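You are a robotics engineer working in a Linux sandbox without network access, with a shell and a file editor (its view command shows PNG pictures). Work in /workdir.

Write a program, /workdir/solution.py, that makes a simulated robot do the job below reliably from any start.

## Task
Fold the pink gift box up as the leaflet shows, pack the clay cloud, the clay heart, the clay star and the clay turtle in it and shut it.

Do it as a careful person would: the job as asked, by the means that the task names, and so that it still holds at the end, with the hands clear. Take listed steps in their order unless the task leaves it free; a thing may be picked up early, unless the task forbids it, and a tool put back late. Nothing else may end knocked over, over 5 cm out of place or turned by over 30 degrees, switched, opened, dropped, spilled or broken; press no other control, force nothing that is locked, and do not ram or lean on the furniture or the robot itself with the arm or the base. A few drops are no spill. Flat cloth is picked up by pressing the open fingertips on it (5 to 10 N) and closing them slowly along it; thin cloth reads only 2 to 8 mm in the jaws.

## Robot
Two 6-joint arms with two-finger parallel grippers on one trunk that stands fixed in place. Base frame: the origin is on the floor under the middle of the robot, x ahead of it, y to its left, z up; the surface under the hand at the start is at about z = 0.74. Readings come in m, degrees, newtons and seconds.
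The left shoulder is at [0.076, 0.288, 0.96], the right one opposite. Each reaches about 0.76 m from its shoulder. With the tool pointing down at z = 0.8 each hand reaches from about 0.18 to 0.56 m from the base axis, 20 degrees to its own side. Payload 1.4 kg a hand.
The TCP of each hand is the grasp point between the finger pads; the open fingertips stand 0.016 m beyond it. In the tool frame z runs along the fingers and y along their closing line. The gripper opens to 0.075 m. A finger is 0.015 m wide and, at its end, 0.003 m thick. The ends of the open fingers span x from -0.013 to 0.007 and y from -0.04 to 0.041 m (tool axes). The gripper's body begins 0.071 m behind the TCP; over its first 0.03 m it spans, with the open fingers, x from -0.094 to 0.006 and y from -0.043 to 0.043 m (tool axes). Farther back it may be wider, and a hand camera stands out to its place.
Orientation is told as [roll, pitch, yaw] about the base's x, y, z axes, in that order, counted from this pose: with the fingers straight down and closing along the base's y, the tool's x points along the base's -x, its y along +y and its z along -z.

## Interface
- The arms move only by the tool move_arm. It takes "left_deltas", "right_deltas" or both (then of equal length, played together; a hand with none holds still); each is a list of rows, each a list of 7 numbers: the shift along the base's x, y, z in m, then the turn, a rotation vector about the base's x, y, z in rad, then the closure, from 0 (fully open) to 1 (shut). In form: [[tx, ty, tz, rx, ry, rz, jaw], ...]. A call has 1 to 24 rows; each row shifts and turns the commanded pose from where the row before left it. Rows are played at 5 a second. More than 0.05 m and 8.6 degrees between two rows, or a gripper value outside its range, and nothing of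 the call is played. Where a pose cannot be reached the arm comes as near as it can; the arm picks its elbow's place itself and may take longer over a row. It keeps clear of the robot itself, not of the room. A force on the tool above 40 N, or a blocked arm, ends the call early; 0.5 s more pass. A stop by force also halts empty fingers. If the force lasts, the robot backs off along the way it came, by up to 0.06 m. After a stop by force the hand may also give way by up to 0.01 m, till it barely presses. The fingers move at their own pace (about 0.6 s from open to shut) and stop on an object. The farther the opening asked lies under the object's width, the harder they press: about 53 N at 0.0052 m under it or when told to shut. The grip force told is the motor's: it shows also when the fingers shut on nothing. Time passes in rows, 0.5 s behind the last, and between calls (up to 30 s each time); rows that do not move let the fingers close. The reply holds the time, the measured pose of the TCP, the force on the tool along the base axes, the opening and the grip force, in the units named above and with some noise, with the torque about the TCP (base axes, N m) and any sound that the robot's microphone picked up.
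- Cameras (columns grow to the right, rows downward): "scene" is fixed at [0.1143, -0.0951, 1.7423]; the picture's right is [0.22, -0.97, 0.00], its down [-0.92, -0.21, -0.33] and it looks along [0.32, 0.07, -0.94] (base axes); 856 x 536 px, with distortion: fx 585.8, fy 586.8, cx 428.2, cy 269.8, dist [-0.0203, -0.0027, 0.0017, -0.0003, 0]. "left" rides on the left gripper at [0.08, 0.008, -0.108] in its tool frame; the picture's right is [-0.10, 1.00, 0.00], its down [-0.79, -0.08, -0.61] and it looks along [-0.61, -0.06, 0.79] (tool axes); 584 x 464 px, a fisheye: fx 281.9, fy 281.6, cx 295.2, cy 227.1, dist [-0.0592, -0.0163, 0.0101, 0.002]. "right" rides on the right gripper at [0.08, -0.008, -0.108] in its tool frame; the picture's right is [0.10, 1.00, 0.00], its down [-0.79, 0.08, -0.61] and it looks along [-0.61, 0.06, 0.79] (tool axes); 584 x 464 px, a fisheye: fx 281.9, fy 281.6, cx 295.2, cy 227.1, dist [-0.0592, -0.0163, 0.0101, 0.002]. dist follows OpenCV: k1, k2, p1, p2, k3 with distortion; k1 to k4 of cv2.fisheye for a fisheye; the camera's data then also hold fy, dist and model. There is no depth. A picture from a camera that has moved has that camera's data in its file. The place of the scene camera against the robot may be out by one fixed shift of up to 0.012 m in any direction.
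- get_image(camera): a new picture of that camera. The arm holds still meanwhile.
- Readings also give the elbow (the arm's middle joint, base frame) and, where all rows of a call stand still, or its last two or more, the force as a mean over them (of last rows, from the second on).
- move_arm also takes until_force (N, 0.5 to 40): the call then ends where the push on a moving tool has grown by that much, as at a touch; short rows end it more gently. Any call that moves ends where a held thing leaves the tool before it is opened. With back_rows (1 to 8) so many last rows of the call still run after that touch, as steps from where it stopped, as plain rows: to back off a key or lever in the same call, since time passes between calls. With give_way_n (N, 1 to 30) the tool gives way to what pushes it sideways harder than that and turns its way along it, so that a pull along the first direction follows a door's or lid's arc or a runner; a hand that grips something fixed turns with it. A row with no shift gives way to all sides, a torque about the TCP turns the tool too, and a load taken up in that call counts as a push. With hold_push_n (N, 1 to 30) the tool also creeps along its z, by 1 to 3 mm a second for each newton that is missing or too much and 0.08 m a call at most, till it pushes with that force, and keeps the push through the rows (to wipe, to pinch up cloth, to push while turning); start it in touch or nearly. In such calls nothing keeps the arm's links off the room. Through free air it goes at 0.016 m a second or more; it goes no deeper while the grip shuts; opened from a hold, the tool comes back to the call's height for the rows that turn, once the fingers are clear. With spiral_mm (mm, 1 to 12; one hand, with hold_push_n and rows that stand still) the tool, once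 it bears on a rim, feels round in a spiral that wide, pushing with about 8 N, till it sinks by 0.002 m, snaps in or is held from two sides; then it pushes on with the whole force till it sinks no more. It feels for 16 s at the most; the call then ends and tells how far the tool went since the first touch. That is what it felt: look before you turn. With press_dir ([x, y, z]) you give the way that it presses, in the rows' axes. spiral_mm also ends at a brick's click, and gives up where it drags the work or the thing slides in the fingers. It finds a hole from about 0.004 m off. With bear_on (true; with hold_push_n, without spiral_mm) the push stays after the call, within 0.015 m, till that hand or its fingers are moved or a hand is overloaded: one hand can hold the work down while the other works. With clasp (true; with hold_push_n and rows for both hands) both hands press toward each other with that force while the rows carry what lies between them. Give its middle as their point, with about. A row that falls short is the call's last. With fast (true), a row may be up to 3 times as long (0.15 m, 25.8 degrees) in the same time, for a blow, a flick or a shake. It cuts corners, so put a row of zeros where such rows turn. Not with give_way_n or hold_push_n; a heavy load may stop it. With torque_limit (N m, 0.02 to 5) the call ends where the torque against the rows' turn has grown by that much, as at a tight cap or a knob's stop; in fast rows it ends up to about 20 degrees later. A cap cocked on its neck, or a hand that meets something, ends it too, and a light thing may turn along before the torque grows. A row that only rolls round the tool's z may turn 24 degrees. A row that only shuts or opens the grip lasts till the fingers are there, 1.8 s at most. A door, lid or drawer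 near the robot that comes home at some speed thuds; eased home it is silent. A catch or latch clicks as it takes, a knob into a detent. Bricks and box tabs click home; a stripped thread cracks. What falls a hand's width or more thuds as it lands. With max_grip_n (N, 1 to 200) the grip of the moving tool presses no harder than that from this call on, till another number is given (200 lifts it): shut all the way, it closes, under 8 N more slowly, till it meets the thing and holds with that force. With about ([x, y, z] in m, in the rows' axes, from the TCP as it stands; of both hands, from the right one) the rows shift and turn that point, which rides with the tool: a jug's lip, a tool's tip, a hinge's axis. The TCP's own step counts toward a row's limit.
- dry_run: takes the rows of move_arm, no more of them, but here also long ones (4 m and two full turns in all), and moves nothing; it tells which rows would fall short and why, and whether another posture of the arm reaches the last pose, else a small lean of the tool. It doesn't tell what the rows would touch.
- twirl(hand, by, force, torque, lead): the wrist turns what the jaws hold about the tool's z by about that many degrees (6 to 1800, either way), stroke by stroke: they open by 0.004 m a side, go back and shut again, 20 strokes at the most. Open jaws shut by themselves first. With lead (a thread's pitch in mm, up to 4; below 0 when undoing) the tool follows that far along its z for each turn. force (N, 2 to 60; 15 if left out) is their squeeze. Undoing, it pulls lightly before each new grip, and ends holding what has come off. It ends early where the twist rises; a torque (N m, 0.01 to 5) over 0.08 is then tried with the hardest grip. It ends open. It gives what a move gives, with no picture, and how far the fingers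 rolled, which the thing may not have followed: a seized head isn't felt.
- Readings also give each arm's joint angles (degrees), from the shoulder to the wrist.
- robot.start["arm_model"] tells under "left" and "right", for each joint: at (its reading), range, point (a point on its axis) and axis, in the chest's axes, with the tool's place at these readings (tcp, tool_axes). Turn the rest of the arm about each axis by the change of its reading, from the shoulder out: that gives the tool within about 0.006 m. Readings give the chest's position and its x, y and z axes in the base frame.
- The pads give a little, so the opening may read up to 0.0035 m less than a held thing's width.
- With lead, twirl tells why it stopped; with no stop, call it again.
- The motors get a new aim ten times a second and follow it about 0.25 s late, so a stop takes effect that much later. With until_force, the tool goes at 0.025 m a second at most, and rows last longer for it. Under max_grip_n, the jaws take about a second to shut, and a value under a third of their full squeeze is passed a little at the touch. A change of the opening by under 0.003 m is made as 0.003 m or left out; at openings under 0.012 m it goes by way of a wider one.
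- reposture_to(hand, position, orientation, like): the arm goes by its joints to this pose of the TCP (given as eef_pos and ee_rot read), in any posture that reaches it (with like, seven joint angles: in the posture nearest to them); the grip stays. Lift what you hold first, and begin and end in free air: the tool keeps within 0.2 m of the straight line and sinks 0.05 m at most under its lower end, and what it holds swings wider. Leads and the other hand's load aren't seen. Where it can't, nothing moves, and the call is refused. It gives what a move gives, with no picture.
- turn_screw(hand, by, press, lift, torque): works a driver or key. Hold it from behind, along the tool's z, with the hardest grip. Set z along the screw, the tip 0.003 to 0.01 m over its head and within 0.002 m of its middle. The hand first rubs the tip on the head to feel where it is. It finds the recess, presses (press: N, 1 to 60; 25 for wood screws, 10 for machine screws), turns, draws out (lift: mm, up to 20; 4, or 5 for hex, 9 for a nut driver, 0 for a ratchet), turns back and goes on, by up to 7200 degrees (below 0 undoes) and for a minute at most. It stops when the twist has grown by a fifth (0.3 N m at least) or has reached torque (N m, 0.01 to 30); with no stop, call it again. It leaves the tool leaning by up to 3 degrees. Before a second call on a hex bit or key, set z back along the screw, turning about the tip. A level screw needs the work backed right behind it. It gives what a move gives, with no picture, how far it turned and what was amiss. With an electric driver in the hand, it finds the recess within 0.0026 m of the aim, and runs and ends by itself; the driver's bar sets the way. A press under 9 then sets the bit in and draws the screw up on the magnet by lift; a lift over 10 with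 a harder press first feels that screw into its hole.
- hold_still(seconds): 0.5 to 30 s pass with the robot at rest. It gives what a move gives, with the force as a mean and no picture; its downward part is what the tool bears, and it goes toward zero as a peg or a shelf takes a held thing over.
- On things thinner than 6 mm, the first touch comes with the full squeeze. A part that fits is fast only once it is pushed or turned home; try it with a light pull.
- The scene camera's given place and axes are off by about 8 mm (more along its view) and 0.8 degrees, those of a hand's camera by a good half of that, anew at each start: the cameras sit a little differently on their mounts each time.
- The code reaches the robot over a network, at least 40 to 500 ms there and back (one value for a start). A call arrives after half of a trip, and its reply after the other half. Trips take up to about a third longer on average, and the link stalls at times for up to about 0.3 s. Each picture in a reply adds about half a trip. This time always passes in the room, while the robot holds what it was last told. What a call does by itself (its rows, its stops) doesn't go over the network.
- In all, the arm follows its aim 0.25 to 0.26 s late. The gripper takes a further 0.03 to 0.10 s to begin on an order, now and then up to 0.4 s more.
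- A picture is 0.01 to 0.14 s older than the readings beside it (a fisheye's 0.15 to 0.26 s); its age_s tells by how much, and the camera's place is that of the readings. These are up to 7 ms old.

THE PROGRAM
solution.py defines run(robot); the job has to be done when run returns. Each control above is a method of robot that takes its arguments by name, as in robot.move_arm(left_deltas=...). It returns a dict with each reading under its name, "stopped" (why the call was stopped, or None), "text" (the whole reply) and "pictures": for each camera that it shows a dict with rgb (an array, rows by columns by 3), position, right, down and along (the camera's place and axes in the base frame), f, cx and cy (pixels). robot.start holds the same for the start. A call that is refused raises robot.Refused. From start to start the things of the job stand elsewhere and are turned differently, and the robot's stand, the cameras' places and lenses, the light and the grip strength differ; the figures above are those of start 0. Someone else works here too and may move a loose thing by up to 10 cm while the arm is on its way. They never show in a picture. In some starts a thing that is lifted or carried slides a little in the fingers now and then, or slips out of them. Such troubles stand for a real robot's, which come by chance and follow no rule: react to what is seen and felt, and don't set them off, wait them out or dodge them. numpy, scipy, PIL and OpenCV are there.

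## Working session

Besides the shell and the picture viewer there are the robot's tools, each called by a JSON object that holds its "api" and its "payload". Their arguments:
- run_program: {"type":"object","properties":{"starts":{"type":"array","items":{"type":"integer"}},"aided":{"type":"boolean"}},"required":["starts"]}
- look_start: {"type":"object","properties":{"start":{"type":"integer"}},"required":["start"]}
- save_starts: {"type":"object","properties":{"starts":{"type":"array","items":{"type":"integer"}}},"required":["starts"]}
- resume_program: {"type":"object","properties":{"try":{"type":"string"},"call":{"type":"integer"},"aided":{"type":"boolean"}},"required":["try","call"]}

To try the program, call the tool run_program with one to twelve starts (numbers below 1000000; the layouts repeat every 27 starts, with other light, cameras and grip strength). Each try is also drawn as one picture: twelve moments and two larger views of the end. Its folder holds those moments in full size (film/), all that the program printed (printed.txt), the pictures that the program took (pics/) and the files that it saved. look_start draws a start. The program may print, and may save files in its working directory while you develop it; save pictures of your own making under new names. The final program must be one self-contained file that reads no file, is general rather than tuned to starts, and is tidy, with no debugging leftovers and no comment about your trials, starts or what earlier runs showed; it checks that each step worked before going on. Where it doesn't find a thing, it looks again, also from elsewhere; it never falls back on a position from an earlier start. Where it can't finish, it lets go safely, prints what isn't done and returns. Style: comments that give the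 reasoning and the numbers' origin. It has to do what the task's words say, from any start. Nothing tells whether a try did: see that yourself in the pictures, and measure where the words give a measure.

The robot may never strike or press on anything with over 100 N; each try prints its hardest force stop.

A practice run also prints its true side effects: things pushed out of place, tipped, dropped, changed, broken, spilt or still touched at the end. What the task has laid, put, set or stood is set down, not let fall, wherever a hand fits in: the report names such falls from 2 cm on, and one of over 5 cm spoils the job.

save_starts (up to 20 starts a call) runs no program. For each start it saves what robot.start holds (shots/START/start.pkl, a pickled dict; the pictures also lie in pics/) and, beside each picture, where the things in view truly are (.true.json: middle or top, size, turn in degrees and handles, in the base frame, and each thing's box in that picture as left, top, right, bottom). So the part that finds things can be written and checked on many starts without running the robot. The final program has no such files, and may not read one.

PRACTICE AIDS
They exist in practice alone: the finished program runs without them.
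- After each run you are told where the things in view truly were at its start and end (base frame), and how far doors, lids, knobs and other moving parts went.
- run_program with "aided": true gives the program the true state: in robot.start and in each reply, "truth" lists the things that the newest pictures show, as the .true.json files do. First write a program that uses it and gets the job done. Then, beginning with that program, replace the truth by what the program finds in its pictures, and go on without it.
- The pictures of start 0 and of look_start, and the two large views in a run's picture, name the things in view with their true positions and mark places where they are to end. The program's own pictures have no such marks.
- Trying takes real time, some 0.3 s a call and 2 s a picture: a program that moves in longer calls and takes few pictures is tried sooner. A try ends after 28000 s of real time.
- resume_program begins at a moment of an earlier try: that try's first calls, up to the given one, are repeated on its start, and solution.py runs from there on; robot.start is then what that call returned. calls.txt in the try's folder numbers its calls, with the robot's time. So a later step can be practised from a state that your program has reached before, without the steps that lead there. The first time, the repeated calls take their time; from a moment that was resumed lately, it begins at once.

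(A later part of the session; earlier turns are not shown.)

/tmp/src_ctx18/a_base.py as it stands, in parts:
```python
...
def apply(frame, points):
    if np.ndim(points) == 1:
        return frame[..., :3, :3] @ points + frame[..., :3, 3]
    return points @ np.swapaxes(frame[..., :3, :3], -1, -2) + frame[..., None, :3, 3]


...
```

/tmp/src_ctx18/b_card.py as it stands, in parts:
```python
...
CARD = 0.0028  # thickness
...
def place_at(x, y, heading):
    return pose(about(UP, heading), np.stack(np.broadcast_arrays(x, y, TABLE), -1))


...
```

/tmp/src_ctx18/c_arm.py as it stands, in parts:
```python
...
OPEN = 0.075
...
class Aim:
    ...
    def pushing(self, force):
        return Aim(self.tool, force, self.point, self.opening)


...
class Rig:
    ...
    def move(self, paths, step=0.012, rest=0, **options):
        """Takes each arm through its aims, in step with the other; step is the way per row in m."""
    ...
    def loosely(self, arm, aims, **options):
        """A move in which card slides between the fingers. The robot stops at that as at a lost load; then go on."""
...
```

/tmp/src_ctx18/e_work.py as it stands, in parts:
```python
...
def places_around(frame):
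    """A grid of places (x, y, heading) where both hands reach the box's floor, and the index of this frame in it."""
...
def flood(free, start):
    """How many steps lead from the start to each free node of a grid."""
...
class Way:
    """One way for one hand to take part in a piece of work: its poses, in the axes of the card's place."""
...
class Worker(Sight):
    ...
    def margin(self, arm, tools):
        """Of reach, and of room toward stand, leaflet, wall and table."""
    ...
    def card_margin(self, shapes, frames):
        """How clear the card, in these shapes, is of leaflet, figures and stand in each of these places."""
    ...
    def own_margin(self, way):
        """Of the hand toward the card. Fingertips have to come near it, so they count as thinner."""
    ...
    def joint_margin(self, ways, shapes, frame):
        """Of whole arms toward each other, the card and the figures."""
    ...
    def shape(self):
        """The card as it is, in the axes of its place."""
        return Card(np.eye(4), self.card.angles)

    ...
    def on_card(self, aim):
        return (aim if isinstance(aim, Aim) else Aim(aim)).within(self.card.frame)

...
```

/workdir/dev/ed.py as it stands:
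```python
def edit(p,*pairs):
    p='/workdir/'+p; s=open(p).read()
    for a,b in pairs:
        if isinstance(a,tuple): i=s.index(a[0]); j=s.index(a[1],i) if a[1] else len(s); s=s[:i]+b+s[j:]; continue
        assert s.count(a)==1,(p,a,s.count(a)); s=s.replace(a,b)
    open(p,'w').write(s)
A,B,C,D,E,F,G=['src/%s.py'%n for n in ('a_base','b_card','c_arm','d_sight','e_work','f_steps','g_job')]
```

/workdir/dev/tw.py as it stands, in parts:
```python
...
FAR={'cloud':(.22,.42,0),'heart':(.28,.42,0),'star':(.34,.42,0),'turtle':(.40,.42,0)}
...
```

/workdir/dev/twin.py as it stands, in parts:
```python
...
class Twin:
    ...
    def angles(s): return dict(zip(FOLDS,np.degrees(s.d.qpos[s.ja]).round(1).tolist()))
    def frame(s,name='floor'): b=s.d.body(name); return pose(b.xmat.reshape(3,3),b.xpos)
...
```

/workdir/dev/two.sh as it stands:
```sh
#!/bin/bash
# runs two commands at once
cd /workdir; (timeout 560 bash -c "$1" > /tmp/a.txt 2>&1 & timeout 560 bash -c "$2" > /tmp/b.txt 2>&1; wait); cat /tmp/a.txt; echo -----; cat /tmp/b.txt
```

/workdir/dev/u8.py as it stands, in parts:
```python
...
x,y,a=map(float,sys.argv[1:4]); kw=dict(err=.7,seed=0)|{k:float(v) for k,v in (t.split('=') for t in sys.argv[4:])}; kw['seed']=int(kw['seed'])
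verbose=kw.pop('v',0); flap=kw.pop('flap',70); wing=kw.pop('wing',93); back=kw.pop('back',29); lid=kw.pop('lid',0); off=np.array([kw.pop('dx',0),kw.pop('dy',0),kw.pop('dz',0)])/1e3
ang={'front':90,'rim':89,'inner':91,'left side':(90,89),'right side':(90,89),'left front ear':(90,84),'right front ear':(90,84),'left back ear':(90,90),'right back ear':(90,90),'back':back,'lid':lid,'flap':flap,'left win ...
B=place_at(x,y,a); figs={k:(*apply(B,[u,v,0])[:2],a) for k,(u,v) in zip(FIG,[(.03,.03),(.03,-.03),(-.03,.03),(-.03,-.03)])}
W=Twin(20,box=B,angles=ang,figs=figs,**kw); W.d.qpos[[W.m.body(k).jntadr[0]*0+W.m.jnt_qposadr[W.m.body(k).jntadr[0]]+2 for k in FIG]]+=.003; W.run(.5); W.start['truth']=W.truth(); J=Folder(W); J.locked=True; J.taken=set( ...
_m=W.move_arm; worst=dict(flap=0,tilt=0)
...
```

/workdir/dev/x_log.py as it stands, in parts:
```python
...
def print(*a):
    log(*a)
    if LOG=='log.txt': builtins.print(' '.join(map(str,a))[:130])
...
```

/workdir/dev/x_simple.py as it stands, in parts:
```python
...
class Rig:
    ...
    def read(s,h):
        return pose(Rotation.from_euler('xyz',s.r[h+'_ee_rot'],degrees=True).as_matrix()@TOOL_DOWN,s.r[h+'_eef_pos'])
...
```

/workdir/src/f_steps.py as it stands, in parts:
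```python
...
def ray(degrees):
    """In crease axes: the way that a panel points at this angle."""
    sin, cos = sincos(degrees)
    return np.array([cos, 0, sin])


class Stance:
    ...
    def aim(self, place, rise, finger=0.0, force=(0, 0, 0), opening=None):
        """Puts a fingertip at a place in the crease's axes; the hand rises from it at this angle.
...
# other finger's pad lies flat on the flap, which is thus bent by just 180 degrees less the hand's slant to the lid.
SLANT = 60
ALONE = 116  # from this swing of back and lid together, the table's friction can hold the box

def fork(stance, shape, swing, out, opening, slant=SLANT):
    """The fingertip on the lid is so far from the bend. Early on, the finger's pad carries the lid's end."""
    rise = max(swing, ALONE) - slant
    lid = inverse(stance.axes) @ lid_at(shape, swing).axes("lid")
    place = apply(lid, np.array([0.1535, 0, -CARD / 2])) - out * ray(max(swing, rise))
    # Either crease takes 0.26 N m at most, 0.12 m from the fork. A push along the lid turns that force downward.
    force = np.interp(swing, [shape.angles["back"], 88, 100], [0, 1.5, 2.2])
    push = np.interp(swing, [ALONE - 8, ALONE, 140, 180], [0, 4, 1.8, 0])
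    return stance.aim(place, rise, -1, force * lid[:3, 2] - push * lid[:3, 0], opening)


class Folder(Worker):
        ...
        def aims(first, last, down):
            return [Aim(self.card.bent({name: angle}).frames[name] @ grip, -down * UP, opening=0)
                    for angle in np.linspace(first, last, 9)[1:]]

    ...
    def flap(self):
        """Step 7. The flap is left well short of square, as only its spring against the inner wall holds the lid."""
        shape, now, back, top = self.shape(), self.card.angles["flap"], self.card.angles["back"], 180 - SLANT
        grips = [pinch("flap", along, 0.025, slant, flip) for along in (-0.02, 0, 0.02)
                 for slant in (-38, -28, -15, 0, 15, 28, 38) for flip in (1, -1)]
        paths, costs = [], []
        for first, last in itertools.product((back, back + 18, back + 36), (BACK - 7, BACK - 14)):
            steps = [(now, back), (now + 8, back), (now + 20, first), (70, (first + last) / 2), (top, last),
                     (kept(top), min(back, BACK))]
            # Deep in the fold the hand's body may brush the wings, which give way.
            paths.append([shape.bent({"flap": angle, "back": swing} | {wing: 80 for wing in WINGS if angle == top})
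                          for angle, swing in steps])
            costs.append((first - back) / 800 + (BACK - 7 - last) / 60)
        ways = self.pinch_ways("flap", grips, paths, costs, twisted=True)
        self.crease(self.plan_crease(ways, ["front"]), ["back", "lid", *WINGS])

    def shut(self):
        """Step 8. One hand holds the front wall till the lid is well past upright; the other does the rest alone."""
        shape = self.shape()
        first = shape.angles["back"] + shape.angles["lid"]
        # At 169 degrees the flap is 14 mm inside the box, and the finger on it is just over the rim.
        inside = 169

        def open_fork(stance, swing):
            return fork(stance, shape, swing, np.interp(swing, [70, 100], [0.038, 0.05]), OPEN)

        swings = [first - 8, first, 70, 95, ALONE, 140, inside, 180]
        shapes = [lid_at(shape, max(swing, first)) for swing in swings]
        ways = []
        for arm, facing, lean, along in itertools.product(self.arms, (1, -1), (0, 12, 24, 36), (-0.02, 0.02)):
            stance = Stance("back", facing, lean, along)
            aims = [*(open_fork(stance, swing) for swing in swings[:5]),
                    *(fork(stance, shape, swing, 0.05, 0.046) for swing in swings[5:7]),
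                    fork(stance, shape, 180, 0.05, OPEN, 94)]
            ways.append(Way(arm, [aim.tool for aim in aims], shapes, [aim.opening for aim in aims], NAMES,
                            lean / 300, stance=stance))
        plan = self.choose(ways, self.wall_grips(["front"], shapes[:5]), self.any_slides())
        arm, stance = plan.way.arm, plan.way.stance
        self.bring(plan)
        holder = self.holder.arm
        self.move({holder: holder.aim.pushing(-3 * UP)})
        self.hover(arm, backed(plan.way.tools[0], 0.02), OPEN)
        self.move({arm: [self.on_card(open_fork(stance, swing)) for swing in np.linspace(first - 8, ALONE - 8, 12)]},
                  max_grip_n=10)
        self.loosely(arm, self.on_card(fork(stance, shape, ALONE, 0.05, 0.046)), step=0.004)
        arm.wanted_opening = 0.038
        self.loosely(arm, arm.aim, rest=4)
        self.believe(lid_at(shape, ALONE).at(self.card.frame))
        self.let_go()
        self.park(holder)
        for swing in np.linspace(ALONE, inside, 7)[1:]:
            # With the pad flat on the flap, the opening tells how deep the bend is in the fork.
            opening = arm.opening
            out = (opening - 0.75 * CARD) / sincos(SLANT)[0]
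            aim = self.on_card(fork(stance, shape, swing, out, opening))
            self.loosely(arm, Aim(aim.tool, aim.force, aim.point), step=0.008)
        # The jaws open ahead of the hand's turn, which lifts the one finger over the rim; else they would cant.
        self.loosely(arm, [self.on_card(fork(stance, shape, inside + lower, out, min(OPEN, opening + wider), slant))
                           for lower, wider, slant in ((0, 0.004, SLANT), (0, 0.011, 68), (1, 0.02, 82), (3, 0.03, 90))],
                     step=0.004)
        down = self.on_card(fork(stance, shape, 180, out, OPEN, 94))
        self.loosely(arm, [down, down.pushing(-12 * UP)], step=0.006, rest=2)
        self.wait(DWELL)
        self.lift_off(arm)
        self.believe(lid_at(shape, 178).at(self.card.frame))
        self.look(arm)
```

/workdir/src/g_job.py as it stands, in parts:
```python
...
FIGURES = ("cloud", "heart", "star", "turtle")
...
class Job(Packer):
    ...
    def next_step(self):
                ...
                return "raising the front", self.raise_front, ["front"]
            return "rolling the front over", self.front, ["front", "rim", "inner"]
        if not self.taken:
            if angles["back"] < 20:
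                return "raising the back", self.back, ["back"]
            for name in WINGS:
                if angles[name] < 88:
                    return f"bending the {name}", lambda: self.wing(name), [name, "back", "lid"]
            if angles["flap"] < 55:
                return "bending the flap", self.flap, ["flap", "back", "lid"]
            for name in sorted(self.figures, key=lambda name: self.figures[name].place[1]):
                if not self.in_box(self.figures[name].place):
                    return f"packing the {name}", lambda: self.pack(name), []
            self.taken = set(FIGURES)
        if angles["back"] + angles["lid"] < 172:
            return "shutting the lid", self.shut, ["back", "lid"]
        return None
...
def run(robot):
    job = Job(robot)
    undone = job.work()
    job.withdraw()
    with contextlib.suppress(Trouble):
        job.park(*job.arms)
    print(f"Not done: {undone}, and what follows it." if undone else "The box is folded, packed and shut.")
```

```bash
cd /workdir; python - <<'E'
s=open('dev/u8.py').read()
a=s.index('B=place_at'); b=s.index('W.run(.5)')
s=s[:a]+"B=place_at(x,y,a); mass=kw.pop('mass',.05); W=Twin(20,box=B,angles=ang,figs=FAR,**kw); W.m.body('floor').mass+=mass; "+s[b:]
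open('dev/u8.py','w').write(s)
E
time dev/two.sh "python dev/u8.py .44 .06 75 v=1 fmu=.9" "python dev/u8.py .44 -.06 -69 v=1 fmu=.55"
```

```text
    plan  right [  0.38   0.06 -55.  ] score -0.18 [0.89, 0.4, 0.29] cost 0.04 ('front', 0.15) 4.0s
20 b 91 l 17 f 70 [ -66.    6. -131.] t0 [(-11, 202), (50, 159)] op 75 {'front|lfinger1': 49.8, 'lfinger-1|inner': 50.2, 'lid|rfinger-1': 2.4, 'rim|lfront ear': 1.4, 'back|lback ear': 0.7, 'back|rback ear': 0.7}
21 b 91 l 10 f 90 [ -65.    7. -131.] t0 [(9, 195), (63, 162)] op 63 {'front|lfinger1': 50.0, 'lfinger-1|inner': 49.6, 'rfinger1|flap': 12.5, 'lid|rfinger-1': 21.2, 'rim|lfront ear': 4.8, 'back|lback ear': 0.9, 'back|rback ear': 0.8}
22 b 91 l 9 f 91 [ -64.    8. -130.] t0 [(10, 195), (64, 162)] op 63 {'front|lfinger1': 49.4, 'lfinger-1|inner': 36.8, 'lside|lfinger-1': 15.1, 'rfinger1|flap': 12.1, 'lid|rfinger-1': 21.4, 'rim|lfront ear': 6.3, 'back|lback ear': 0.9, 'back|rback ear': 0.9}
23 b 91 l 9 f 92 [ -64.    9. -130.] t0 [(-82, 28), (-73, 28)] op 10 {'front|lfinger1': 49.9, 'lfinger-1|inner': 30.2, 'lside|lfinger-1': 22.9, 'rfinger1|flap': 11.7, 'lid|rfinger-1': 21.0, 'front|lfront ear': 2.4, 'front|rfront ear': 2.5, 'rim|lfront ear': 8.9, 'back|lback ear': 0.9, 'back|rback ear': 0.9}
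24 b 91 l 16 f 122 [ -63.   10. -129.] t0 [(-92, 28), (-62, 28)] op 30 {'rfinger1|flap': 8.7, 'lid|rfinger-1': 15.9, 'back|lback ear': 1.2, 'back|rback ear': 1.3}
25 b 91 l 17 f 124 [ -63.   10. -129.] t0 [(-89, 72), (-59, 72)] op 30 {'rfinger1|flap': 8.0, 'lid|rfinger-1': 13.0, 'back|lback ear': 0.9, 'back|rback ear': 1.0}
26 b 91 l 17 f 123 [ -62.   11. -128.] t0 [(-290, 210), (-263, 210)] op 30 {'rfinger1|flap': 8.3, 'lid|rfinger-1': 12.2, 'back|lback ear': 0.7, 'back|rback ear': 0.7}
27 b 91 l 28 f 123 [ -63.   11. -128.] t0 [(-5, 167), (31, 151)] op 39 {'rfinger1|flap': 7.9, 'lid|rfinger-1': 8.9, 'back|lback ear': 1.1, 'back|rback ear': 1.2}
28 b 91 l 36 f 122 [ -64.   10. -129.] t0 [(-22, 152), (16, 142)] op 39 {'rfinger1|flap': 8.1, 'lid|rfinger-1': 12.4, 'back|lback ear': 1.0, 'back|rback ear': 1.0}
29 b 91 l 46 f 122 [ -64.   10. -129.] t0 [(-37, 135), (3, 130)] op 39 {'rfinger1|flap': 8.2, 'lid|rfinger-1': 12.9, 'back|lback ear': 0.7, 'back|rback ear': 0.8}
30 b 91 l 54 f 122 [ -64.   10. -130.] t0 [(-48, 116), (-9, 117)] op 39 {'rfinger1|flap': 8.3, 'lid|rfinger-1': 13.2}
31 b 91 l 63 f 122 [ -64.   10. -130.] t0 [(-56, 95), (-17, 103)] op 40 {'rfinger1|flap': 8.3, 'lid|rfinger-1': 14.0}
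32 b 90 l 73 f 122 [ -64.   10. -130.] t0 [(-61, 73), (-24, 87)] op 40 {'rfinger1|flap': 8.3, 'lid|rfinger-1': 14.3}
33 b 87 l 82 f 94 [ -65.    9. -131.] t0 [(-92, 86), (-23, 76)] op 70 {'lid|rfinger-1': 4.0, 'inner|flap': 2.1, 'lwing|lback ear': 1.4, 'rwing|rback ear': 1.4}
34 b 88 l 94 f 85 [ -64.    8. -131.] t0 [(-101, 57), (-27, 51)] op 75 {'lid|rfinger-1': 11.4, 'floor|flap': 5.3, 'inner|flap': 1.1, 'lid|lback ear': 8.3, 'lid|rback ear': 8.4}
36 b 88 l 92 f 87 [ -64.    8. -131.] t0 [(-99, 85), (-24, 79)] op 75 {'inner|flap': 1.4, 'lwing|lback ear': 0.6, 'rwing|rback ear': 0.6}
.44 .06 75 v=1 fmu=.9 -> 88.0 91.9 87.2 {'flap': 123.5, 'tilt': 6} [-0.  0.  0.] 
-----
    plan  right [  0.42  -0.06 -69.  ] score 0.04 [0.71, 0.4, 0.29] cost 0.04 ('front', 0.15) 2.6s
19 b 91 l 15 f 70 [-22.   6.  -0.] t0 [(-8, 198), (54, 156)] op 75 {'front|lfinger1': 49.9, 'lfinger-1|inner': 50.0, 'rfinger1|flap': 1.3, 'lid|rfinger-1': 4.2, 'back|lback ear': 0.8, 'back|rback ear': 0.8}
20 b 91 l 21 f 112 [-22.   6.   0.] t0 [(5, 179), (44, 153)] op 47 {'front|lfinger1': 50.0, 'lfinger-1|inner': 49.7, 'rfinger1|flap': 6.6, 'lid|rfinger-1': 9.4, 'back|lback ear': 0.6, 'back|rback ear': 0.6}
21 b 91 l 21 f 125 [-22.   6.   0.] t0 [(9, 175), (43, 153)] op 41 {'front|lfinger1': 50.0, 'lfinger-1|inner': 50.0, 'rfinger1|flap': 11.9, 'lid|rfinger-1': 12.3, 'back|lback ear': 0.6, 'back|rback ear': 0.6}
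22 b 91 l 21 f 125 [-22.   6.   0.] t0 [(-83, 28), (-73, 28)] op 10 {'front|lfinger1': 50.2, 'lfinger-1|inner': 50.7, 'lside|lfinger-1': 2.7, 'rfinger1|flap': 12.3, 'lid|rfinger-1': 12.3}
23 b 91 l 21 f 125 [-22.   6.   0.] t0 [(-93, 28), (-63, 28)] op 30 {'rfinger1|flap': 12.0, 'lid|rfinger-1': 12.6}
24 b 91 l 21 f 125 [-22.   6.   0.] t0 [(-92, 73), (-62, 73)] op 30 {'rfinger1|flap': 12.3, 'lid|rfinger-1': 12.2}
25 b 91 l 21 f 124 [-22.   6.   0.] t0 [(-424, 210), (-395, 210)] op 30 {'rfinger1|flap': 12.1, 'lid|rfinger-1': 12.4}
26 b 91 l 30 f 125 [-22.   6.   0.] t0 [(-9, 163), (28, 146)] op 41 {'rfinger1|flap': 10.8, 'lid|rfinger-1': 9.3, 'back|lback ear': 1.0, 'back|rback ear': 0.9}
27 b 91 l 38 f 125 [-22.   6.   0.] t0 [(-24, 148), (14, 138)] op 40 {'rfinger1|flap': 8.9, 'lid|rfinger-1': 11.7, 'back|lback ear': 1.1, 'back|rback ear': 1.1}
28 b 91 l 47 f 125 [-22.   6.   0.] t0 [(-38, 131), (2, 126)] op 40 {'rfinger1|flap': 10.6, 'lid|rfinger-1': 10.9, 'back|lback ear': 0.8, 'back|rback ear': 0.8}
29 b 91 l 56 f 125 [-22.   6.   0.] t0 [(-48, 112), (-8, 113)] op 40 {'rfinger1|flap': 10.2, 'lid|rfinger-1': 11.4}
30 b 91 l 65 f 125 [-22.   6.   0.] t0 [(-56, 91), (-17, 99)] op 40 {'rfinger1|flap': 10.3, 'lid|rfinger-1': 11.7}
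31 b 91 l 74 f 125 [-22.   6.   0.] t0 [(-60, 70), (-23, 83)] op 40 {'rfinger1|flap': 10.2, 'lid|rfinger-1': 12.0}
32 b 87 l 82 f 94 [-23.   8.   0.] t0 [(-88, 83), (-18, 74)] op 70 {'lid|rfinger-1': 3.9, 'inner|flap': 1.9, 'lwing|lback ear': 0.8, 'rwing|rback ear': 0.8}
33 b 89 l 93 f 86 [-23.   9.   0.] t0 [(-96, 56), (-21, 51)] op 75 {'lid|rfinger-1': 11.6, 'floor|flap': 5.1, 'inner|flap': 1.2, 'lid|lback ear': 6.6, 'lid|rback ear': 6.7}
35 b 88 l 90 f 89 [-23.   9.   0.] t0 [(-97, 85), (-22, 79)] op 75 {'inner|flap': 1.4, 'lwing|lback ear': 0.7, 'rwing|rback ear': 0.7}
.44 -.06 -69 v=1 fmu=.55 -> 87.8 89.6 89.4 {'flap': 125.4, 'tilt': 0} [-0. -0.  0.] 
real	0m17.403s
user	0m31.299s
sys	0m0.305s
```

```bash
cd /workdir; cat > /tmp/e.py <<'E'
exec(open('/workdir/dev/ed.py').read())
edit(F,('SLANT = 60','SLANT = 62'),
('def fork(stance, shape, swing, out, opening, slant=SLANT):','def fork(stance, shape, swing, opening, out=0.048, slant=SLANT):'),
('''        def open_fork(stance, swing):
            return fork(stance, shape, swing, np.interp(swing, [70, 100], [0.038, 0.05]), OPEN)

''',''),
('''        inside = 169

''','''        inside, wedged = 169, 0.045
'''),
(('''            aims = [*(open_fork''','''            ways.append(Way(arm, [aim.tool for aim in aims], shapes'''),'''            aims = [fork(stance, shape, swing, wedged if swing > ALONE else OPEN) for swing in swings[:-1]]
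            aims.append(fork(stance, shape, 180, OPEN, slant=94))
'''),
(('''        self.move({arm: [self.on_card(open_fork''','''        arm.wanted_opening = 0.038'''),'''        self.move({arm: [self.on_card(fork(stance, shape, swing, OPEN)).pushing(self.card.frame[:3, :3] @ fork(stance, shape, min(swing, 108), OPEN).force) for swing in np.linspace(first - 8, ALONE, 12)]},
                  max_grip_n=11)
        self.loosely(arm, self.on_card(fork(stance, shape, ALONE, wedged)), step=0.004)
'''),
('0.038\n','0.036\n'),
('fork(stance, shape, swing, out, opening))','fork(stance, shape, swing, opening, out))'),
('inside + lower, out, min(OPEN, opening + wider), slant)','inside + lower, min(OPEN, opening + wider), out, slant)'),
('fork(stance, shape, 180, out, OPEN, 94)','fork(stance, shape, 180, OPEN, out, 94)'),
)
edit(F,('''self.on_card(fork(stance, shape, swing, OPEN)).pushing(self.card.frame[:3, :3] @ fork(stance, shape, min(swing, 108), OPEN).force) for''','''self.on_card(fork(stance, shape, swing, OPEN)) for'''),
('push = np.interp(swing, [ALONE - 8, ALONE, 140, 180], [0, 4, 1.8, 0])','push = np.interp(swing, [ALONE, 140, 180], [4, 1.8, 0]) * (opening < OPEN)'))
E
python /tmp/e.py; time dev/two.sh "python dev/u8.py .42 -.06 -69 v=1 fmu=1.0" "for o in 'fmu=.55' 'fmu=.9 dz=6' 'fmu=.9 dz=-6' 'fmu=.55 dz=6 flap=64'; do python dev/u8.py .42 -.06 -69 \$o | tail -1; done"
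```

```text
TROUBLE no way to reach it
.42 -.06 -69 v=1 fmu=1.0 -> 27.3 -0.5 70.0 {'flap': 0, 'tilt': 0} [-0.  0.  0.] 
-----
.42 -.06 -69 fmu=.55 -> 27.3 -0.5 70.0 {'flap': 0, 'tilt': 0} [-0.  0.  0.] 
.42 -.06 -69 fmu=.9 dz=6 -> 27.3 -0.5 70.0 {'flap': 0, 'tilt': 0} [-0.  0.  0.] 
.42 -.06 -69 fmu=.9 dz=-6 -> 27.3 -0.5 70.0 {'flap': 0, 'tilt': 0} [-0.  0.  0.] 
.42 -.06 -69 fmu=.55 dz=6 flap=64 -> 27.2 -0.5 64.0 {'flap': 0, 'tilt': 0} [-0.  0.  0.] 
real	0m17.520s
user	0m22.138s
sys	0m0.632s
```

```bash
cd /workdir; cat >> dev/tw.py <<'E'

def why(s,ways,helps=(),slides=()):
    places,here=places_around(s.card.frame); steps=np.min([flood(np.zeros(places.shape[:3],bool),here)]+[x[1] for x in slides],0)
    P=places[steps<np.inf]; F=place_at(*P.T); room=s.card_margin([x for w in ways[:1]+ways[-1:] for x in w.shapes],F)
    print('  why: nodes',len(P),'room',(room>0).sum())
    def own(w): return [round(float(s.own_margin(Way(w.arm,t,[sh],o,w.touches))),1) for t,sh,o in zip(w.tools,w.shapes,w.openings)]
    def reach(w):
        m=np.minimum(room,np.min([s.margin(w.arm,F@t) for t in w.tools],0)); return m
    R=[(w,reach(w)) for w in ways]; H=[(w,reach(w)) for w in helps]
    for L in (R,H):
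        for w,m in sorted(L,key=lambda r:-min(r[1].max(),s.own_margin(r[0])+.3))[:3]: print('   ',w.arm.name,getattr(w,'stance',None) and list(vars(w.stance).values())[2:],'own',own(w),'reach %.2f'%m.max(),P[m.argmax()].round(2))
    rows=[]
    for (w,m),(h,n) in itertools.product(R,H):
        if w.arm is not h.arm: k=np.minimum(m,n); rows.append((min(k.max(),s.own_margin(w)+.5,s.own_margin(h)+.5),w,h,k.argmax()))
    out=[]
    for v,w,h,b in sorted(rows,key=lambda r:-r[0])[:60]:
        J=[round(float(s.joint_margin([Way(x.arm,x.tools[i],[sh],x.openings[i]) for x in (w,h) if i<len(x.tools)],[sh],F[b])),1) for i,sh in enumerate(w.shapes)]
        out.append((min(J+[v]),v,w,h,b,J))
    for _,v,w,h,b,J in sorted(out,key=lambda r:-r[0])[:5]: print('    pair %.2f'%v,w.arm.name,getattr(w,'stance',None) and list(vars(w.stance).values())[2:],P[b].round(2),'joint',J,'own',own(w),own(h))
E
WHY=1 python dev/u8.py .42 -.06 -69 | cut -c1-220
```

```text
  why: nodes 4189 room 4187
    left [1, 24, -0.02] own [1.0, 1.0, 1.0, 1.0, 1.0, 1.0, 1.0, 1.0] reach 1.00 [   0.5     0.12 -119.  ]
    left [1, 36, -0.02] own [1.0, 1.0, 1.0, 1.0, 1.0, 1.0, 1.0, 1.0] reach 1.00 [   0.46    0.12 -109.  ]
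    left [1, 36, 0.02] own [1.0, 1.0, 1.0, 1.0, 1.0, 1.0, 1.0, 1.0] reach 1.00 [   0.44    0.12 -109.  ]
    left None own [1.0, 1.0, 1.0, 1.0, 1.0] reach 1.00 [  0.3   -0.16 -49.  ]
    left None own [1.0, 1.0, 1.0, 1.0, 1.0] reach 1.00 [  0.3   -0.16 -59.  ]
    left None own [1.0, 1.0, 1.0, 1.0, 1.0] reach 1.00 [  0.3   -0.16 -69.  ]
    pair 1.00 left [-1, 12, 0.02] [ 0.42  0.   71.  ] joint [-0.3, 0.1, 1.0, 0.8, 0.4, 1.0, 1.0, 1.0] own [1.0, 1.0, 1.0, 1.0, 1.0, 1.0, 1.0, 1.0] [1.0, 1.0, 1.0, 1.0, 1.0]
    pair 1.00 left [-1, 36, 0.02] [ 0.42 -0.14 61.  ] joint [-0.3, -0.1, 1.0, 0.5, -0.1, 1.0, 1.0, 1.0] own [1.0, 1.0, 1.0, 1.0, 1.0, 1.0, 1.0, 1.0] [1.0, 1.0, 1.0, 1.0, 1.0]
    pair 1.00 left [-1, 36, 0.02] [ 0.4  -0.14 61.  ] joint [-0.3, -0.1, 1.0, 0.4, -0.2, 1.0, 1.0, 1.0] own [1.0, 1.0, 1.0, 1.0, 1.0, 1.0, 1.0, 1.0] [1.0, 1.0, 1.0, 1.0, 1.0]
    pair 1.00 left [-1, 36, 0.02] [ 0.4  -0.14 61.  ] joint [-0.3, -0.1, 1.0, 1.0, 0.6, 1.0, 1.0, 1.0] own [1.0, 1.0, 1.0, 1.0, 1.0, 1.0, 1.0, 1.0] [1.0, 1.0, 1.0, 1.0, 1.0]
    pair 1.00 left [-1, 36, 0.02] [ 0.4  -0.14 61.  ] joint [-0.3, -0.1, 1.0, 0.4, -0.2, 1.0, 1.0, 1.0] own [1.0, 1.0, 1.0, 1.0, 1.0, 1.0, 1.0, 1.0] [1.0, 1.0, 1.0, 1.0, 1.0]
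TROUBLE no way to reach it
.42 -.06 -69 -> 27.3 -0.5 70.0 {'flap': 0, 'tilt': 0} [-0.  0.  0.] 
```

```bash
cd /workdir; cat > /tmp/e.py <<'E'
exec(open('/workdir/dev/ed.py').read())
edit(F,('''    place = apply(lid, np.array([0.1535, 0, -CARD / 2])) - out * ray(max(swing, rise))
''','''    out -= max(0, rise - swing) / 2000  # while the flap points at the hand's body
    place = apply(lid, np.array([0.1535, 0, -CARD / 2])) - out * ray(max(swing, rise))
'''))
E
python /tmp/e.py; time dev/two.sh "python dev/u8.py .42 -.06 -69 v=1 fmu=1.0" "for o in 'fmu=.55' 'fmu=.9 dz=6' 'fmu=.9 dz=-6' 'fmu=.55 dz=6 flap=64'; do python dev/u8.py .42 -.06 -69 \$o | tail -1; done"
```

```text
    plan  right [  0.42  -0.06 -69.  ] score 0.21 [1.0, 0.4, 0.74] cost 0.04 ('front', 0.15) 2.8s
11 b 91 l 16 f 68 [-2.  5. -0.] t0 [(-10, 198), (52, 156)] op 76 {'front|lfinger1': 50.4, 'lfinger-1|inner': 49.6, 'rfinger1|flap': 6.8, 'lid|rfinger-1': 12.8, 'rim|lfront ear': 1.8, 'back|lback ear': 1.7, 'back|rback ear': 2.1}
12 b 91 l 6 f 88 [-1.  6.  0.] t0 [(14, 196), (70, 160)] op 67 {'front|lfinger1': 50.3, 'lfinger-1|inner': 49.6, 'rfinger1|flap': 13.5, 'lid|rfinger-1': 22.4, 'rim|lfront ear': 4.1, 'back|lback ear': 0.9, 'back|rback ear': 1.1}
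13 b 91 l 5 f 91 [0. 7. 2.] t0 [(17, 195), (72, 160)] op 66 {'front|lfinger1': 50.9, 'lfinger-1|inner': 21.9, 'lside|lfinger-1': 46.8, 'rfinger1|flap': 12.6, 'lid|rfinger-1': 21.1, 'front|lside': 4.0, 'front|lfront ear': 9.6, 'front|rside': 3.8, 'front|rfront ear': 9.8, 'rim|lfront ear': 16.8, 'back|lback ear': 0.8, 'back|rback ear': 1.0}
14 b 91 l 5 f 92 [1. 7. 2.] t0 [(-82, 28), (-72, 28)] op 10 {'front|lfinger1': 49.4, 'lfinger-1|inner': 22.6, 'lside|lfinger-1': 30.9, 'rfinger1|flap': 12.7, 'lid|rfinger-1': 21.2, 'front|lside': 3.7, 'front|lfront ear': 8.9, 'front|rside': 3.4, 'front|rfront ear': 9.1, 'rim|lfront ear': 10.2, 'back|lback ear': 0.9, 'back|rback ear': 1.0}
15 b 91 l 4 f 93 [1. 8. 4.] t0 [(-89, 29), (-59, 29)] op 30 {'rfinger1|flap': 12.3, 'lid|rfinger-1': 20.5, 'rim|lfront ear': 1.0, 'back|lback ear': 0.7, 'back|rback ear': 1.0}
16 b 91 l 4 f 96 [1. 9. 6.] t0 [(-84, 73), (-54, 73)] op 30 {'rfinger1|flap': 11.8, 'lid|rfinger-1': 19.7, 'rim|lfront ear': 0.7, 'back|rback ear': 0.8}
17 b 91 l 2 f 103 [ 2. 11. 11.] t0 [(-419, 210), (-391, 210)] op 30 {'rfinger1|flap': 11.0, 'lid|rfinger-1': 18.6}
18 b 91 l 11 f 104 [ 2. 13.  9.] t0 [(7, 182), (62, 158)] op 59 {'rfinger1|flap': 11.9, 'lid|rfinger-1': 22.1, 'back|lback ear': 1.1, 'back|rback ear': 1.5}
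19 b 91 l 19 f 107 [ 2. 15.  6.] t0 [(-8, 169), (47, 155)] op 57 {'rfinger1|flap': 11.6, 'lid|rfinger-1': 22.5, 'back|lback ear': 1.6, 'back|rback ear': 2.0}
20 b 91 l 30 f 102 [ 1. 15.  4.] t0 [(-32, 153), (28, 146)] op 60 {'rfinger1|flap': 11.5, 'lid|rfinger-1': 23.6, 'back|rback ear': 0.7}
21 b 76 l 56 f 100 [ 2. 15.  3.] t0 [(-37, 130), (24, 132)] op 61 {'rfinger1|flap': 11.0, 'lid|rfinger-1': 23.3, 'lwing|lback ear': 5.8, 'rwing|rback ear': 5.2}
22 b 77 l 57 f 117 [ 2. 15.  3.] t0 [(-28, 119), (20, 130)] op 50 {'rfinger1|flap': 9.3, 'lid|rfinger-1': 23.1, 'rim|lside': 0.7, 'rim|rside': 0.6, 'lwing|lback ear': 18.4, 'rwing|rback ear': 17.6}
23 b 82 l 65 f 105 [ 1. 15.  2.] t0 [(-54, 93), (0, 113)] op 57 {'rfinger1|flap': 10.4, 'lid|rfinger-1': 22.3, 'lwing|lback ear': 10.6, 'rwing|rback ear': 10.4}
24 b 83 l 66 f 67 [ 3. 16.  2.] t7 [(-79, 105), (-2, 111)] op 77 {'rfinger1|flap': 27.8, 'lid|rfinger-1': 45.6, 'lwing|lback ear': 5.7, 'rwing|rback ear': 5.7}
25 b 82 l 67 f 66 [12. 21.  3.] t3 [(-80, 101), (-3, 109)] op 78 {'rfinger1|flap': 38.9, 'lid|rfinger-1': 64.9, 'lwing|lback ear': 16.3, 'rwing|rback ear': 16.2}
27 b 80 l 59 f 72 [36. 39. 10.] t0 [(-63, 126), (12, 126)] op 76 {'rfinger1|flap': 14.7, 'lid|rfinger-1': 24.5, 'lwing|lback ear': 1.2, 'rwing|rback ear': 1.1}
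.42 -.06 -69 v=1 fmu=1.0 -> 79.5 59.2 71.0 {'flap': 117.2, 'tilt': 7} [-4. -2. -0.] 
-----
.42 -.06 -69 fmu=.55 -> 88.0 92.1 86.9 {'flap': 120.9, 'tilt': 0} [ 0.  0. -0.] 
.42 -.06 -69 fmu=.9 dz=6 -> 87.9 91.0 88.1 {'flap': 124.1, 'tilt': 0} [-0.  0.  0.] 
.42 -.06 -69 fmu=.9 dz=-6 -> 72.9 53.8 64.1 {'flap': 115.4, 'tilt': 11} [-2. -1. -0.] 
.42 -.06 -69 fmu=.55 dz=6 flap=64 -> 86.4 77.5 64.1 {'flap': 109.3, 'tilt': 1} [ 0. -0.  0.] 
real	0m50.094s
user	1m3.878s
sys	0m0.659s
```

```bash
cd /workdir; cat > /tmp/e.py <<'E'
exec(open('/workdir/dev/ed.py').read())
edit(F,('out=0.048, slant','out=0.042, slant'),('inside, wedged = 169, 0.045','inside, wedged = 169, 0.039'),('arm.wanted_opening = 0.036','arm.wanted_opening = 0.032'),('max_grip_n=11','max_grip_n=12'),('/ 2000  # while','/ 4000  # while'))
edit('dev/u8.py',("kw.pop('flap',70)","kw.pop('flap',75)"))
E
python /tmp/e.py; cat > dev/u9.sh <<'E'
#!/bin/bash
cd /workdir; printf '%s\n' "$@" | xargs -P2 -I{} bash -c "python dev/u8.py {} | tail -1 | cut -c1-170"
E
chmod +x dev/u9.sh; P=".42 -.06 -69"; time dev/u9.sh "$P fmu=1" "$P fmu=.55" "$P fmu=1 dz=6" "$P fmu=.55 dz=6" "$P fmu=1 dz=-6" "$P fmu=.55 dz=-6" "$P fmu=1 dx=6" "$P fmu=.55 dx=6" "$P fmu=1 dx=-6" "$P fmu=.55 dx=-6"
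```

```text
.42 -.06 -69 fmu=1 -> 87.6 88.2 90.5 {'flap': 123.6, 'tilt': 0} [ 0. -0.  0.] 
.42 -.06 -69 fmu=.55 -> 87.7 88.3 90.5 {'flap': 121.7, 'tilt': 1} [ 0.  0. -0.] 
.42 -.06 -69 fmu=1 dz=6 -> 87.7 88.3 90.5 {'flap': 123.4, 'tilt': 1} [-0. -0.  0.] 
.42 -.06 -69 fmu=.55 dz=6 -> 87.6 88.0 90.7 {'flap': 120.4, 'tilt': 1} [-0. -0.  0.] 
.42 -.06 -69 fmu=1 dz=-6 -> 87.7 88.5 90.4 {'flap': 120.5, 'tilt': 0} [ 0.  0. -0.] 
.42 -.06 -69 fmu=.55 dz=-6 -> 87.6 88.2 90.5 {'flap': 118.9, 'tilt': 1} [-0. -0. -0.] 
.42 -.06 -69 fmu=1 dx=6 -> 87.7 88.3 90.5 {'flap': 123.8, 'tilt': 0} [ 0.  0. -0.] 
.42 -.06 -69 fmu=.55 dx=6 -> 87.6 88.2 90.6 {'flap': 124.1, 'tilt': 0} [ 0. -0.  0.] 
.42 -.06 -69 fmu=1 dx=-6 -> 87.6 88.2 90.6 {'flap': 120.8, 'tilt': 1} [-0.  0. -0.] 
.42 -.06 -69 fmu=.55 dx=-6 -> 87.7 88.3 90.5 {'flap': 119.0, 'tilt': 1} [ 0. -0. -0.] 
real	1m7.597s
user	2m4.931s
sys	0m1.110s
```

```bash
cd /workdir; sed -i 's/self.card.angles\["back"\], 180 - SLANT/self.card.angles["back"], 127/' src/f_steps.py; sed -i 's/angles\["flap"\] < 55/angles["flap"] < 66/' src/g_job.py; for s in 20 13 0; do grep STEP runs/063_start$s/log.txt | grep -E 'flap|packing' | head -2; done; cat dev/build.sh dev/kin.sh; P=".42 -.06 -69"; Q=".42 0 71"; dev/u9.sh "$P fmu=.8 stiff=.5" "$P fmu=.55 stiff=1.2 mass=0" "$Q fmu=1 mass=0 err=1.5 seed=1" "$Q fmu=.6 err=1.5 seed=2" "$Q fmu=.8 err=1.5 seed=3 flap=69" "$Q fmu=.8 err=1.5 seed=4 flap=80 wing=89"
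```

```text
STEP 537 t=1140 bending the flap
STEP 557 t=1186 packing the star
STEP 589 t=1163 bending the flap
STEP 630 t=1246 packing the cloud
STEP 557 t=1151 bending the flap
STEP 602 t=1241 packing the star
#!/bin/sh
# build.sh [python line with dev settings]   |   build.sh final
cd /workdir; cat src/[a-g]_*.py > solution.py
[ "$1" = final ] || { echo "$1" >> solution.py; cat dev/x_log.py >> solution.py; }
python3 -m py_compile solution.py
#!/bin/sh
cd /workdir; S="$1"; shift; for n in $S; do echo $n; done | xargs -P 2 -I{} sh -c "timeout 400 python3 dev/kin.py {} $* 2>&1 | tail -12"
.42 -.06 -69 fmu=.55 stiff=1.2 mass=0 -> 87.6 87.6 91.0 {'flap': 121.8, 'tilt': 1} [ 0.  0. -0.] 
.42 -.06 -69 fmu=.8 stiff=.5 -> 87.8 89.7 89.5 {'flap': 122.4, 'tilt': 0} [-0.  0.  0.] 
.42 0 71 fmu=1 mass=0 err=1.5 seed=1 -> 87.7 88.6 90.3 {'flap': 122.5, 'tilt': 1} [-0. -0.  0.] 
.42 0 71 fmu=.6 err=1.5 seed=2 -> 87.7 88.8 90.1 {'flap': 121.5, 'tilt': 1} [-0.  0. -0.] 
.42 0 71 fmu=.8 err=1.5 seed=4 flap=80 wing=89 -> 86.6 80.2 94.1 {'flap': 124.1, 'tilt': 1} [-0. -0.  0.] 
.42 0 71 fmu=.8 err=1.5 seed=3 flap=69 -> 87.9 91.0 88.1 {'flap': 124.2, 'tilt': 0} [-0.  0.  0.] 
```

```bash
cd /workdir; dev/kin.sh "20 13" | cut -c1-200 | tail -30
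```

```text
13 ok 69s robot 1050s puheas pustas pustas putuas putuas rafisi:0.92 ralesi:0.87 fo4ea:0.67 fo3ea:0.64 fo2ea:0.22 fo1ea:0.39 rafr:0.45 rofrov:0.79 raba:0.71 belewi:0.62 beriwi:0.43 befl:0.70 pacl:0.92
20 ok 79s robot 1118s puclas puheas <t r0.71 l64 ro-44 b22> <t r0.60 l36 ro-0 b22> putuas putuas pustas pustas rafisi:0.94 rarisi:0.87 fo4ea:0.57 fo3ea:0.39 fo2ea:0.51 fo1ea:0.15 rafr:0.49 rofrov:0.78
```

```bash
cd /workdir; cat >> dev/x_log.py <<'E'
if globals().get('NOPACK'):
    _next3=Job.next_step
    def next3(s):
        if s.card and s.locked and s.card.angles['flap']>60: s.taken=set(FIGURES)
        return _next3(s)
    Job.next_step=next3
E
dev/build.sh "GUARD=True; PEEK=True; NOPACK=True; MOVEPEEK=['shut']; RESUME=[('063_start20',537),('063_start13',589),('063_start0',557)]; STOP=lambda s,r,name: len(TROUBLES)>=2"
```

```text
(no output)
```

{"api": "resume_program", "payload": {"try": "063_start13", "call": 589, "aided": true}}

```text
start 13: the program ran to its end; ended at 1285 s after 63 calls; force stops 0; side effects: none; picture: runs/064_start13/film.png
truly, at the start (base frame, m): pink gift box middle [0.378, -0.087, 0.741], turned -105.0 degrees; clay cloud middle [0.455, 0.301, 0.749], turned -113.0 degrees; pink gift box inside top [0.38, -0.088, 0.743], turned -105.0 degrees; clay heart middle [0.412, 0.19, 0.749], turned -172.0 degrees; clay star middle [0.486, -0.284, 0.749], turned 160.0 degrees; clay turtle middle [0.418, -0.284, 0.749], turned 179.0 degrees; pink gift box left front ear middle [0.3, 0.039, 0.741], turned to -0.0 degrees (shut 90.0, open 0.0); pink gift box right side middle [0.352, -0.186, 0.741], turned to -0.0 degrees (shut 90.0, open 0.0); pink gift box right front ear middle [0.248, -0.158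, 0.741], turned to -0.0 degrees (shut 90.0, open 0.0); pink gift box inner wall middle [0.219, -0.045, 0.741], turned to 0.0 degrees (shut 90.0, open 0.0); pink gift box wall top middle [0.247, -0.052, 0.741], turned to -0.0 degrees (shut 90.0, open 0.0); pink gift box right back ear middle [0.455, -0.213, 0.741], turned to 0.0 degrees (shut 90.0, open 0.0); pink gift box front wall middle [0.274, -0.06, 0.741], turned to -0.0 degrees (shut 90.0, open 0.0); pink gift box left side middle [0.404, 0.012, 0.741], turned to -0.0 degrees (shut 90.0, open 0.0); pink gift box back wall middle [0.482, -0.115, 0.741], turned to -0.0 degrees (shut 90.0, open 0.0); pink gift box right lid wing middle [0.56, -0.23, 0.741], turned to 0.0 degrees (shut 90.0, open 0.0)
truly, at the end (base frame, m): pink gift box middle [0.407, 0.065, 0.742], turned 3.0 degrees; clay cloud middle [0.455, 0.301, 0.749], turned -113.0 degrees; clay heart middle [0.342, 0.4, 0.749], turned 98.0 degrees; clay star middle [0.289, 0.353, 0.749], turned -125.0 degrees; clay turtle middle [0.416, 0.401, 0.749], turned 128.0 degrees; pink gift box left back ear middle [0.355, 0.141, 0.767], turned to 89.4 degrees (shut 90.0, open 0.0); pink gift box back wall middle [0.403, 0.148, 0.767], turned to 87.5 degrees (shut 90.0, open 0.0); pink gift box left lid wing middle [0.336, 0.065, 0.774], turned to 92.2 degrees (shut 90.0, open 0.0); pink gift box left side middle [0.33, 0.061, 0.767], turned to 89.5 degrees (shut 90.0, open 0.0); pink gift box lid middle [0.407, 0.072, 0.794], turned to 91.7 degrees (shut 90.0, open 0.0); pink gift box right side middle [0.483, 0.069, 0.767], turned to 89.6 degrees (shut 90.0, open 0.0); pink gift box left front ear middle [0.363, -0.016, 0.767], turned to 89.6 degrees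 (shut 90.0, open 0.0); pink gift box wall top middle [0.411, -0.013, 0.793], turned to 80.9 degrees (shut 90.0, open 0.0); box leaflet middle [0.639, 0.324, 0.873], turned -99.0 degrees; pink gift box lid flap middle [0.41, -0.005, 0.774], turned to 87.9 degrees (shut 90.0, open 0.0); pink gift box front wall middle [0.411, -0.017, 0.767], turned to 89.5 degrees (shut 90.0, open 0.0)
truly, parts that move: pink gift box left front ear turns from 90 (shut) to 0 (open) degrees: -0 at the start, -31 to 141.4 on the way, 89.6 at the end; pink gift box right side turns from 90 (shut) to 0 (open) degrees: -0 at the start, -0 to 149.2 on the way, 89.6 at the end; pink gift box right front ear turns from 90 (shut) to 0 (open) degrees: -0 at the start, -30.5 to 141.4 on the way, 89.6 at the end; pink gift box inner wall turns from 90 (shut) to 0 (open) degrees: 0 at the start, -0.9 to 111.8 on the way, 98.2 at the end; pink gift box wall top turns from 90 (shut) to 0 (open) degrees: -0 at the start, -1.5 to 97.7 on the way, 80.9 at the end; pink gift box right back ear turns from 90 (shut) to 0 (open) degrees: 0 at the start, -31 to 150.8 on the way, 89.4 at the end; pink gift box front wall turns from 90 (shut) to 0 (open) degrees: -0 at the start, -0.1 to 90.7 on the way, 89.5 at the end; pink gift box left side turns from 90 (shut) to 0 (open) degrees: -0 at the start, -0.3 to 149.4 on the way, 89.5 at the end
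The box is folded, packed and shut.
```

```bash
cd /workdir; r=$(ls runs | tail -1); echo $r; cut -c1-150 runs/$r/log.txt | sed 's/ front=90//; s/ l[fb]e=9.//g; s/ r[fb]e=9.//g; s/ [lr]s=9.//g'
```

```text
064_start13
resumed ('063_start13', 589)
  state [  0.551  -0.06  151.503] rim=82 inner=98 back=34 ls=89 lw=91 rs=89 rbe=89 rw=94
STEP 589 t=0 bending the flap
   plan flap left [ 0.41 -0.04 91.5 ] score 0.79 ('front', 0) 7.0s
   look 596 l ok 122/9 [-9 15  2] tilt 2 
   GUARD
   refit 95/29
   peek 598 clamp [-1 -1  0] tilt 2 flap=-4 inner=98 ls=89 rw=92 rim=82
   peek 603 dwell [-2  2  1] tilt 1 flap=123 inner=99 ls=89 lw=93 rw=92 rim=82
   look 609 l ok 173/9 [-5  9  1] 
  state [ 0.419 -0.038 92.262] front=89 rim=82 inner=98 back=34 flap=73 ls=89 lw=93 rbe=89 rw=90
STEP 609 t=1207 shutting the lid
   plan  left [ 0.4   0.08 92.26] score 0.81 ('front', 0) 8.8s
   peek 614 move [-7 11  1] tilt 1 flap=71 inner=99 ls=89 lw=93 rim=82
   look 617 l ok 164/5 [-11  12   2] 
   peek 620 move [-11  12   2] tilt 1 flap=71 inner=99 ls=89 lw=93 lid=22 rw=92 rim=82
   peek 622 move [-11  12   2] tilt 1 flap=123 inner=99 ls=89 lw=93 lid=20 rw=92 rim=82
   peek 624 move [-10  14   2] tilt 0 flap=130 inner=99 ls=89 lw=93 lid=19 rw=92 rim=81
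   peek 630 move [-14  17  -1] tilt 0 back=90 flap=134 ls=89 lw=93 lid=24 rw=92 rim=81
   peek 632 move [-14  18  -1] tilt 0 back=90 flap=134 inner=98 lw=93 lid=32 rw=92 rim=81
   peek 634 move [-14  18  -1] tilt 0 flap=134 inner=98 lw=93 lid=41 rw=92 rim=81
   peek 636 move [-14  18  -1] tilt 0 flap=134 inner=98 lw=93 lid=49 rw=92 rim=81
   peek 638 move [-14  18  -1] tilt 0 flap=134 inner=98 lw=93 lid=59 rw=92 rim=81
   peek 640 move [-13  17   0] tilt 0 flap=134 inner=98 lw=92 lid=73 rw=92 rim=81
   peek 642 move [-12  16   0] tilt 0 flap=95 inner=98 lw=92 lid=84 rw=92 rim=81
   peek 644 move [-12  17   0] tilt 0 flap=88 inner=98 lw=92 lid=92 rw=92 rim=81
   peek 646 dwell [-12  17   0] tilt 0 flap=88 inner=98 lw=92 lid=92 rw=92 rim=81
   look 649 l ok 115/13 [-10   9   1] flap=88-14
  state [ 0.397  0.074 94.001] front=88 rim=82 inner=99 back=88 lid=90 flap=73 ls=86 lw=93 rbe=89 rw=90
STEP 649 t=1279 None
The box is folded, packed and shut.
```

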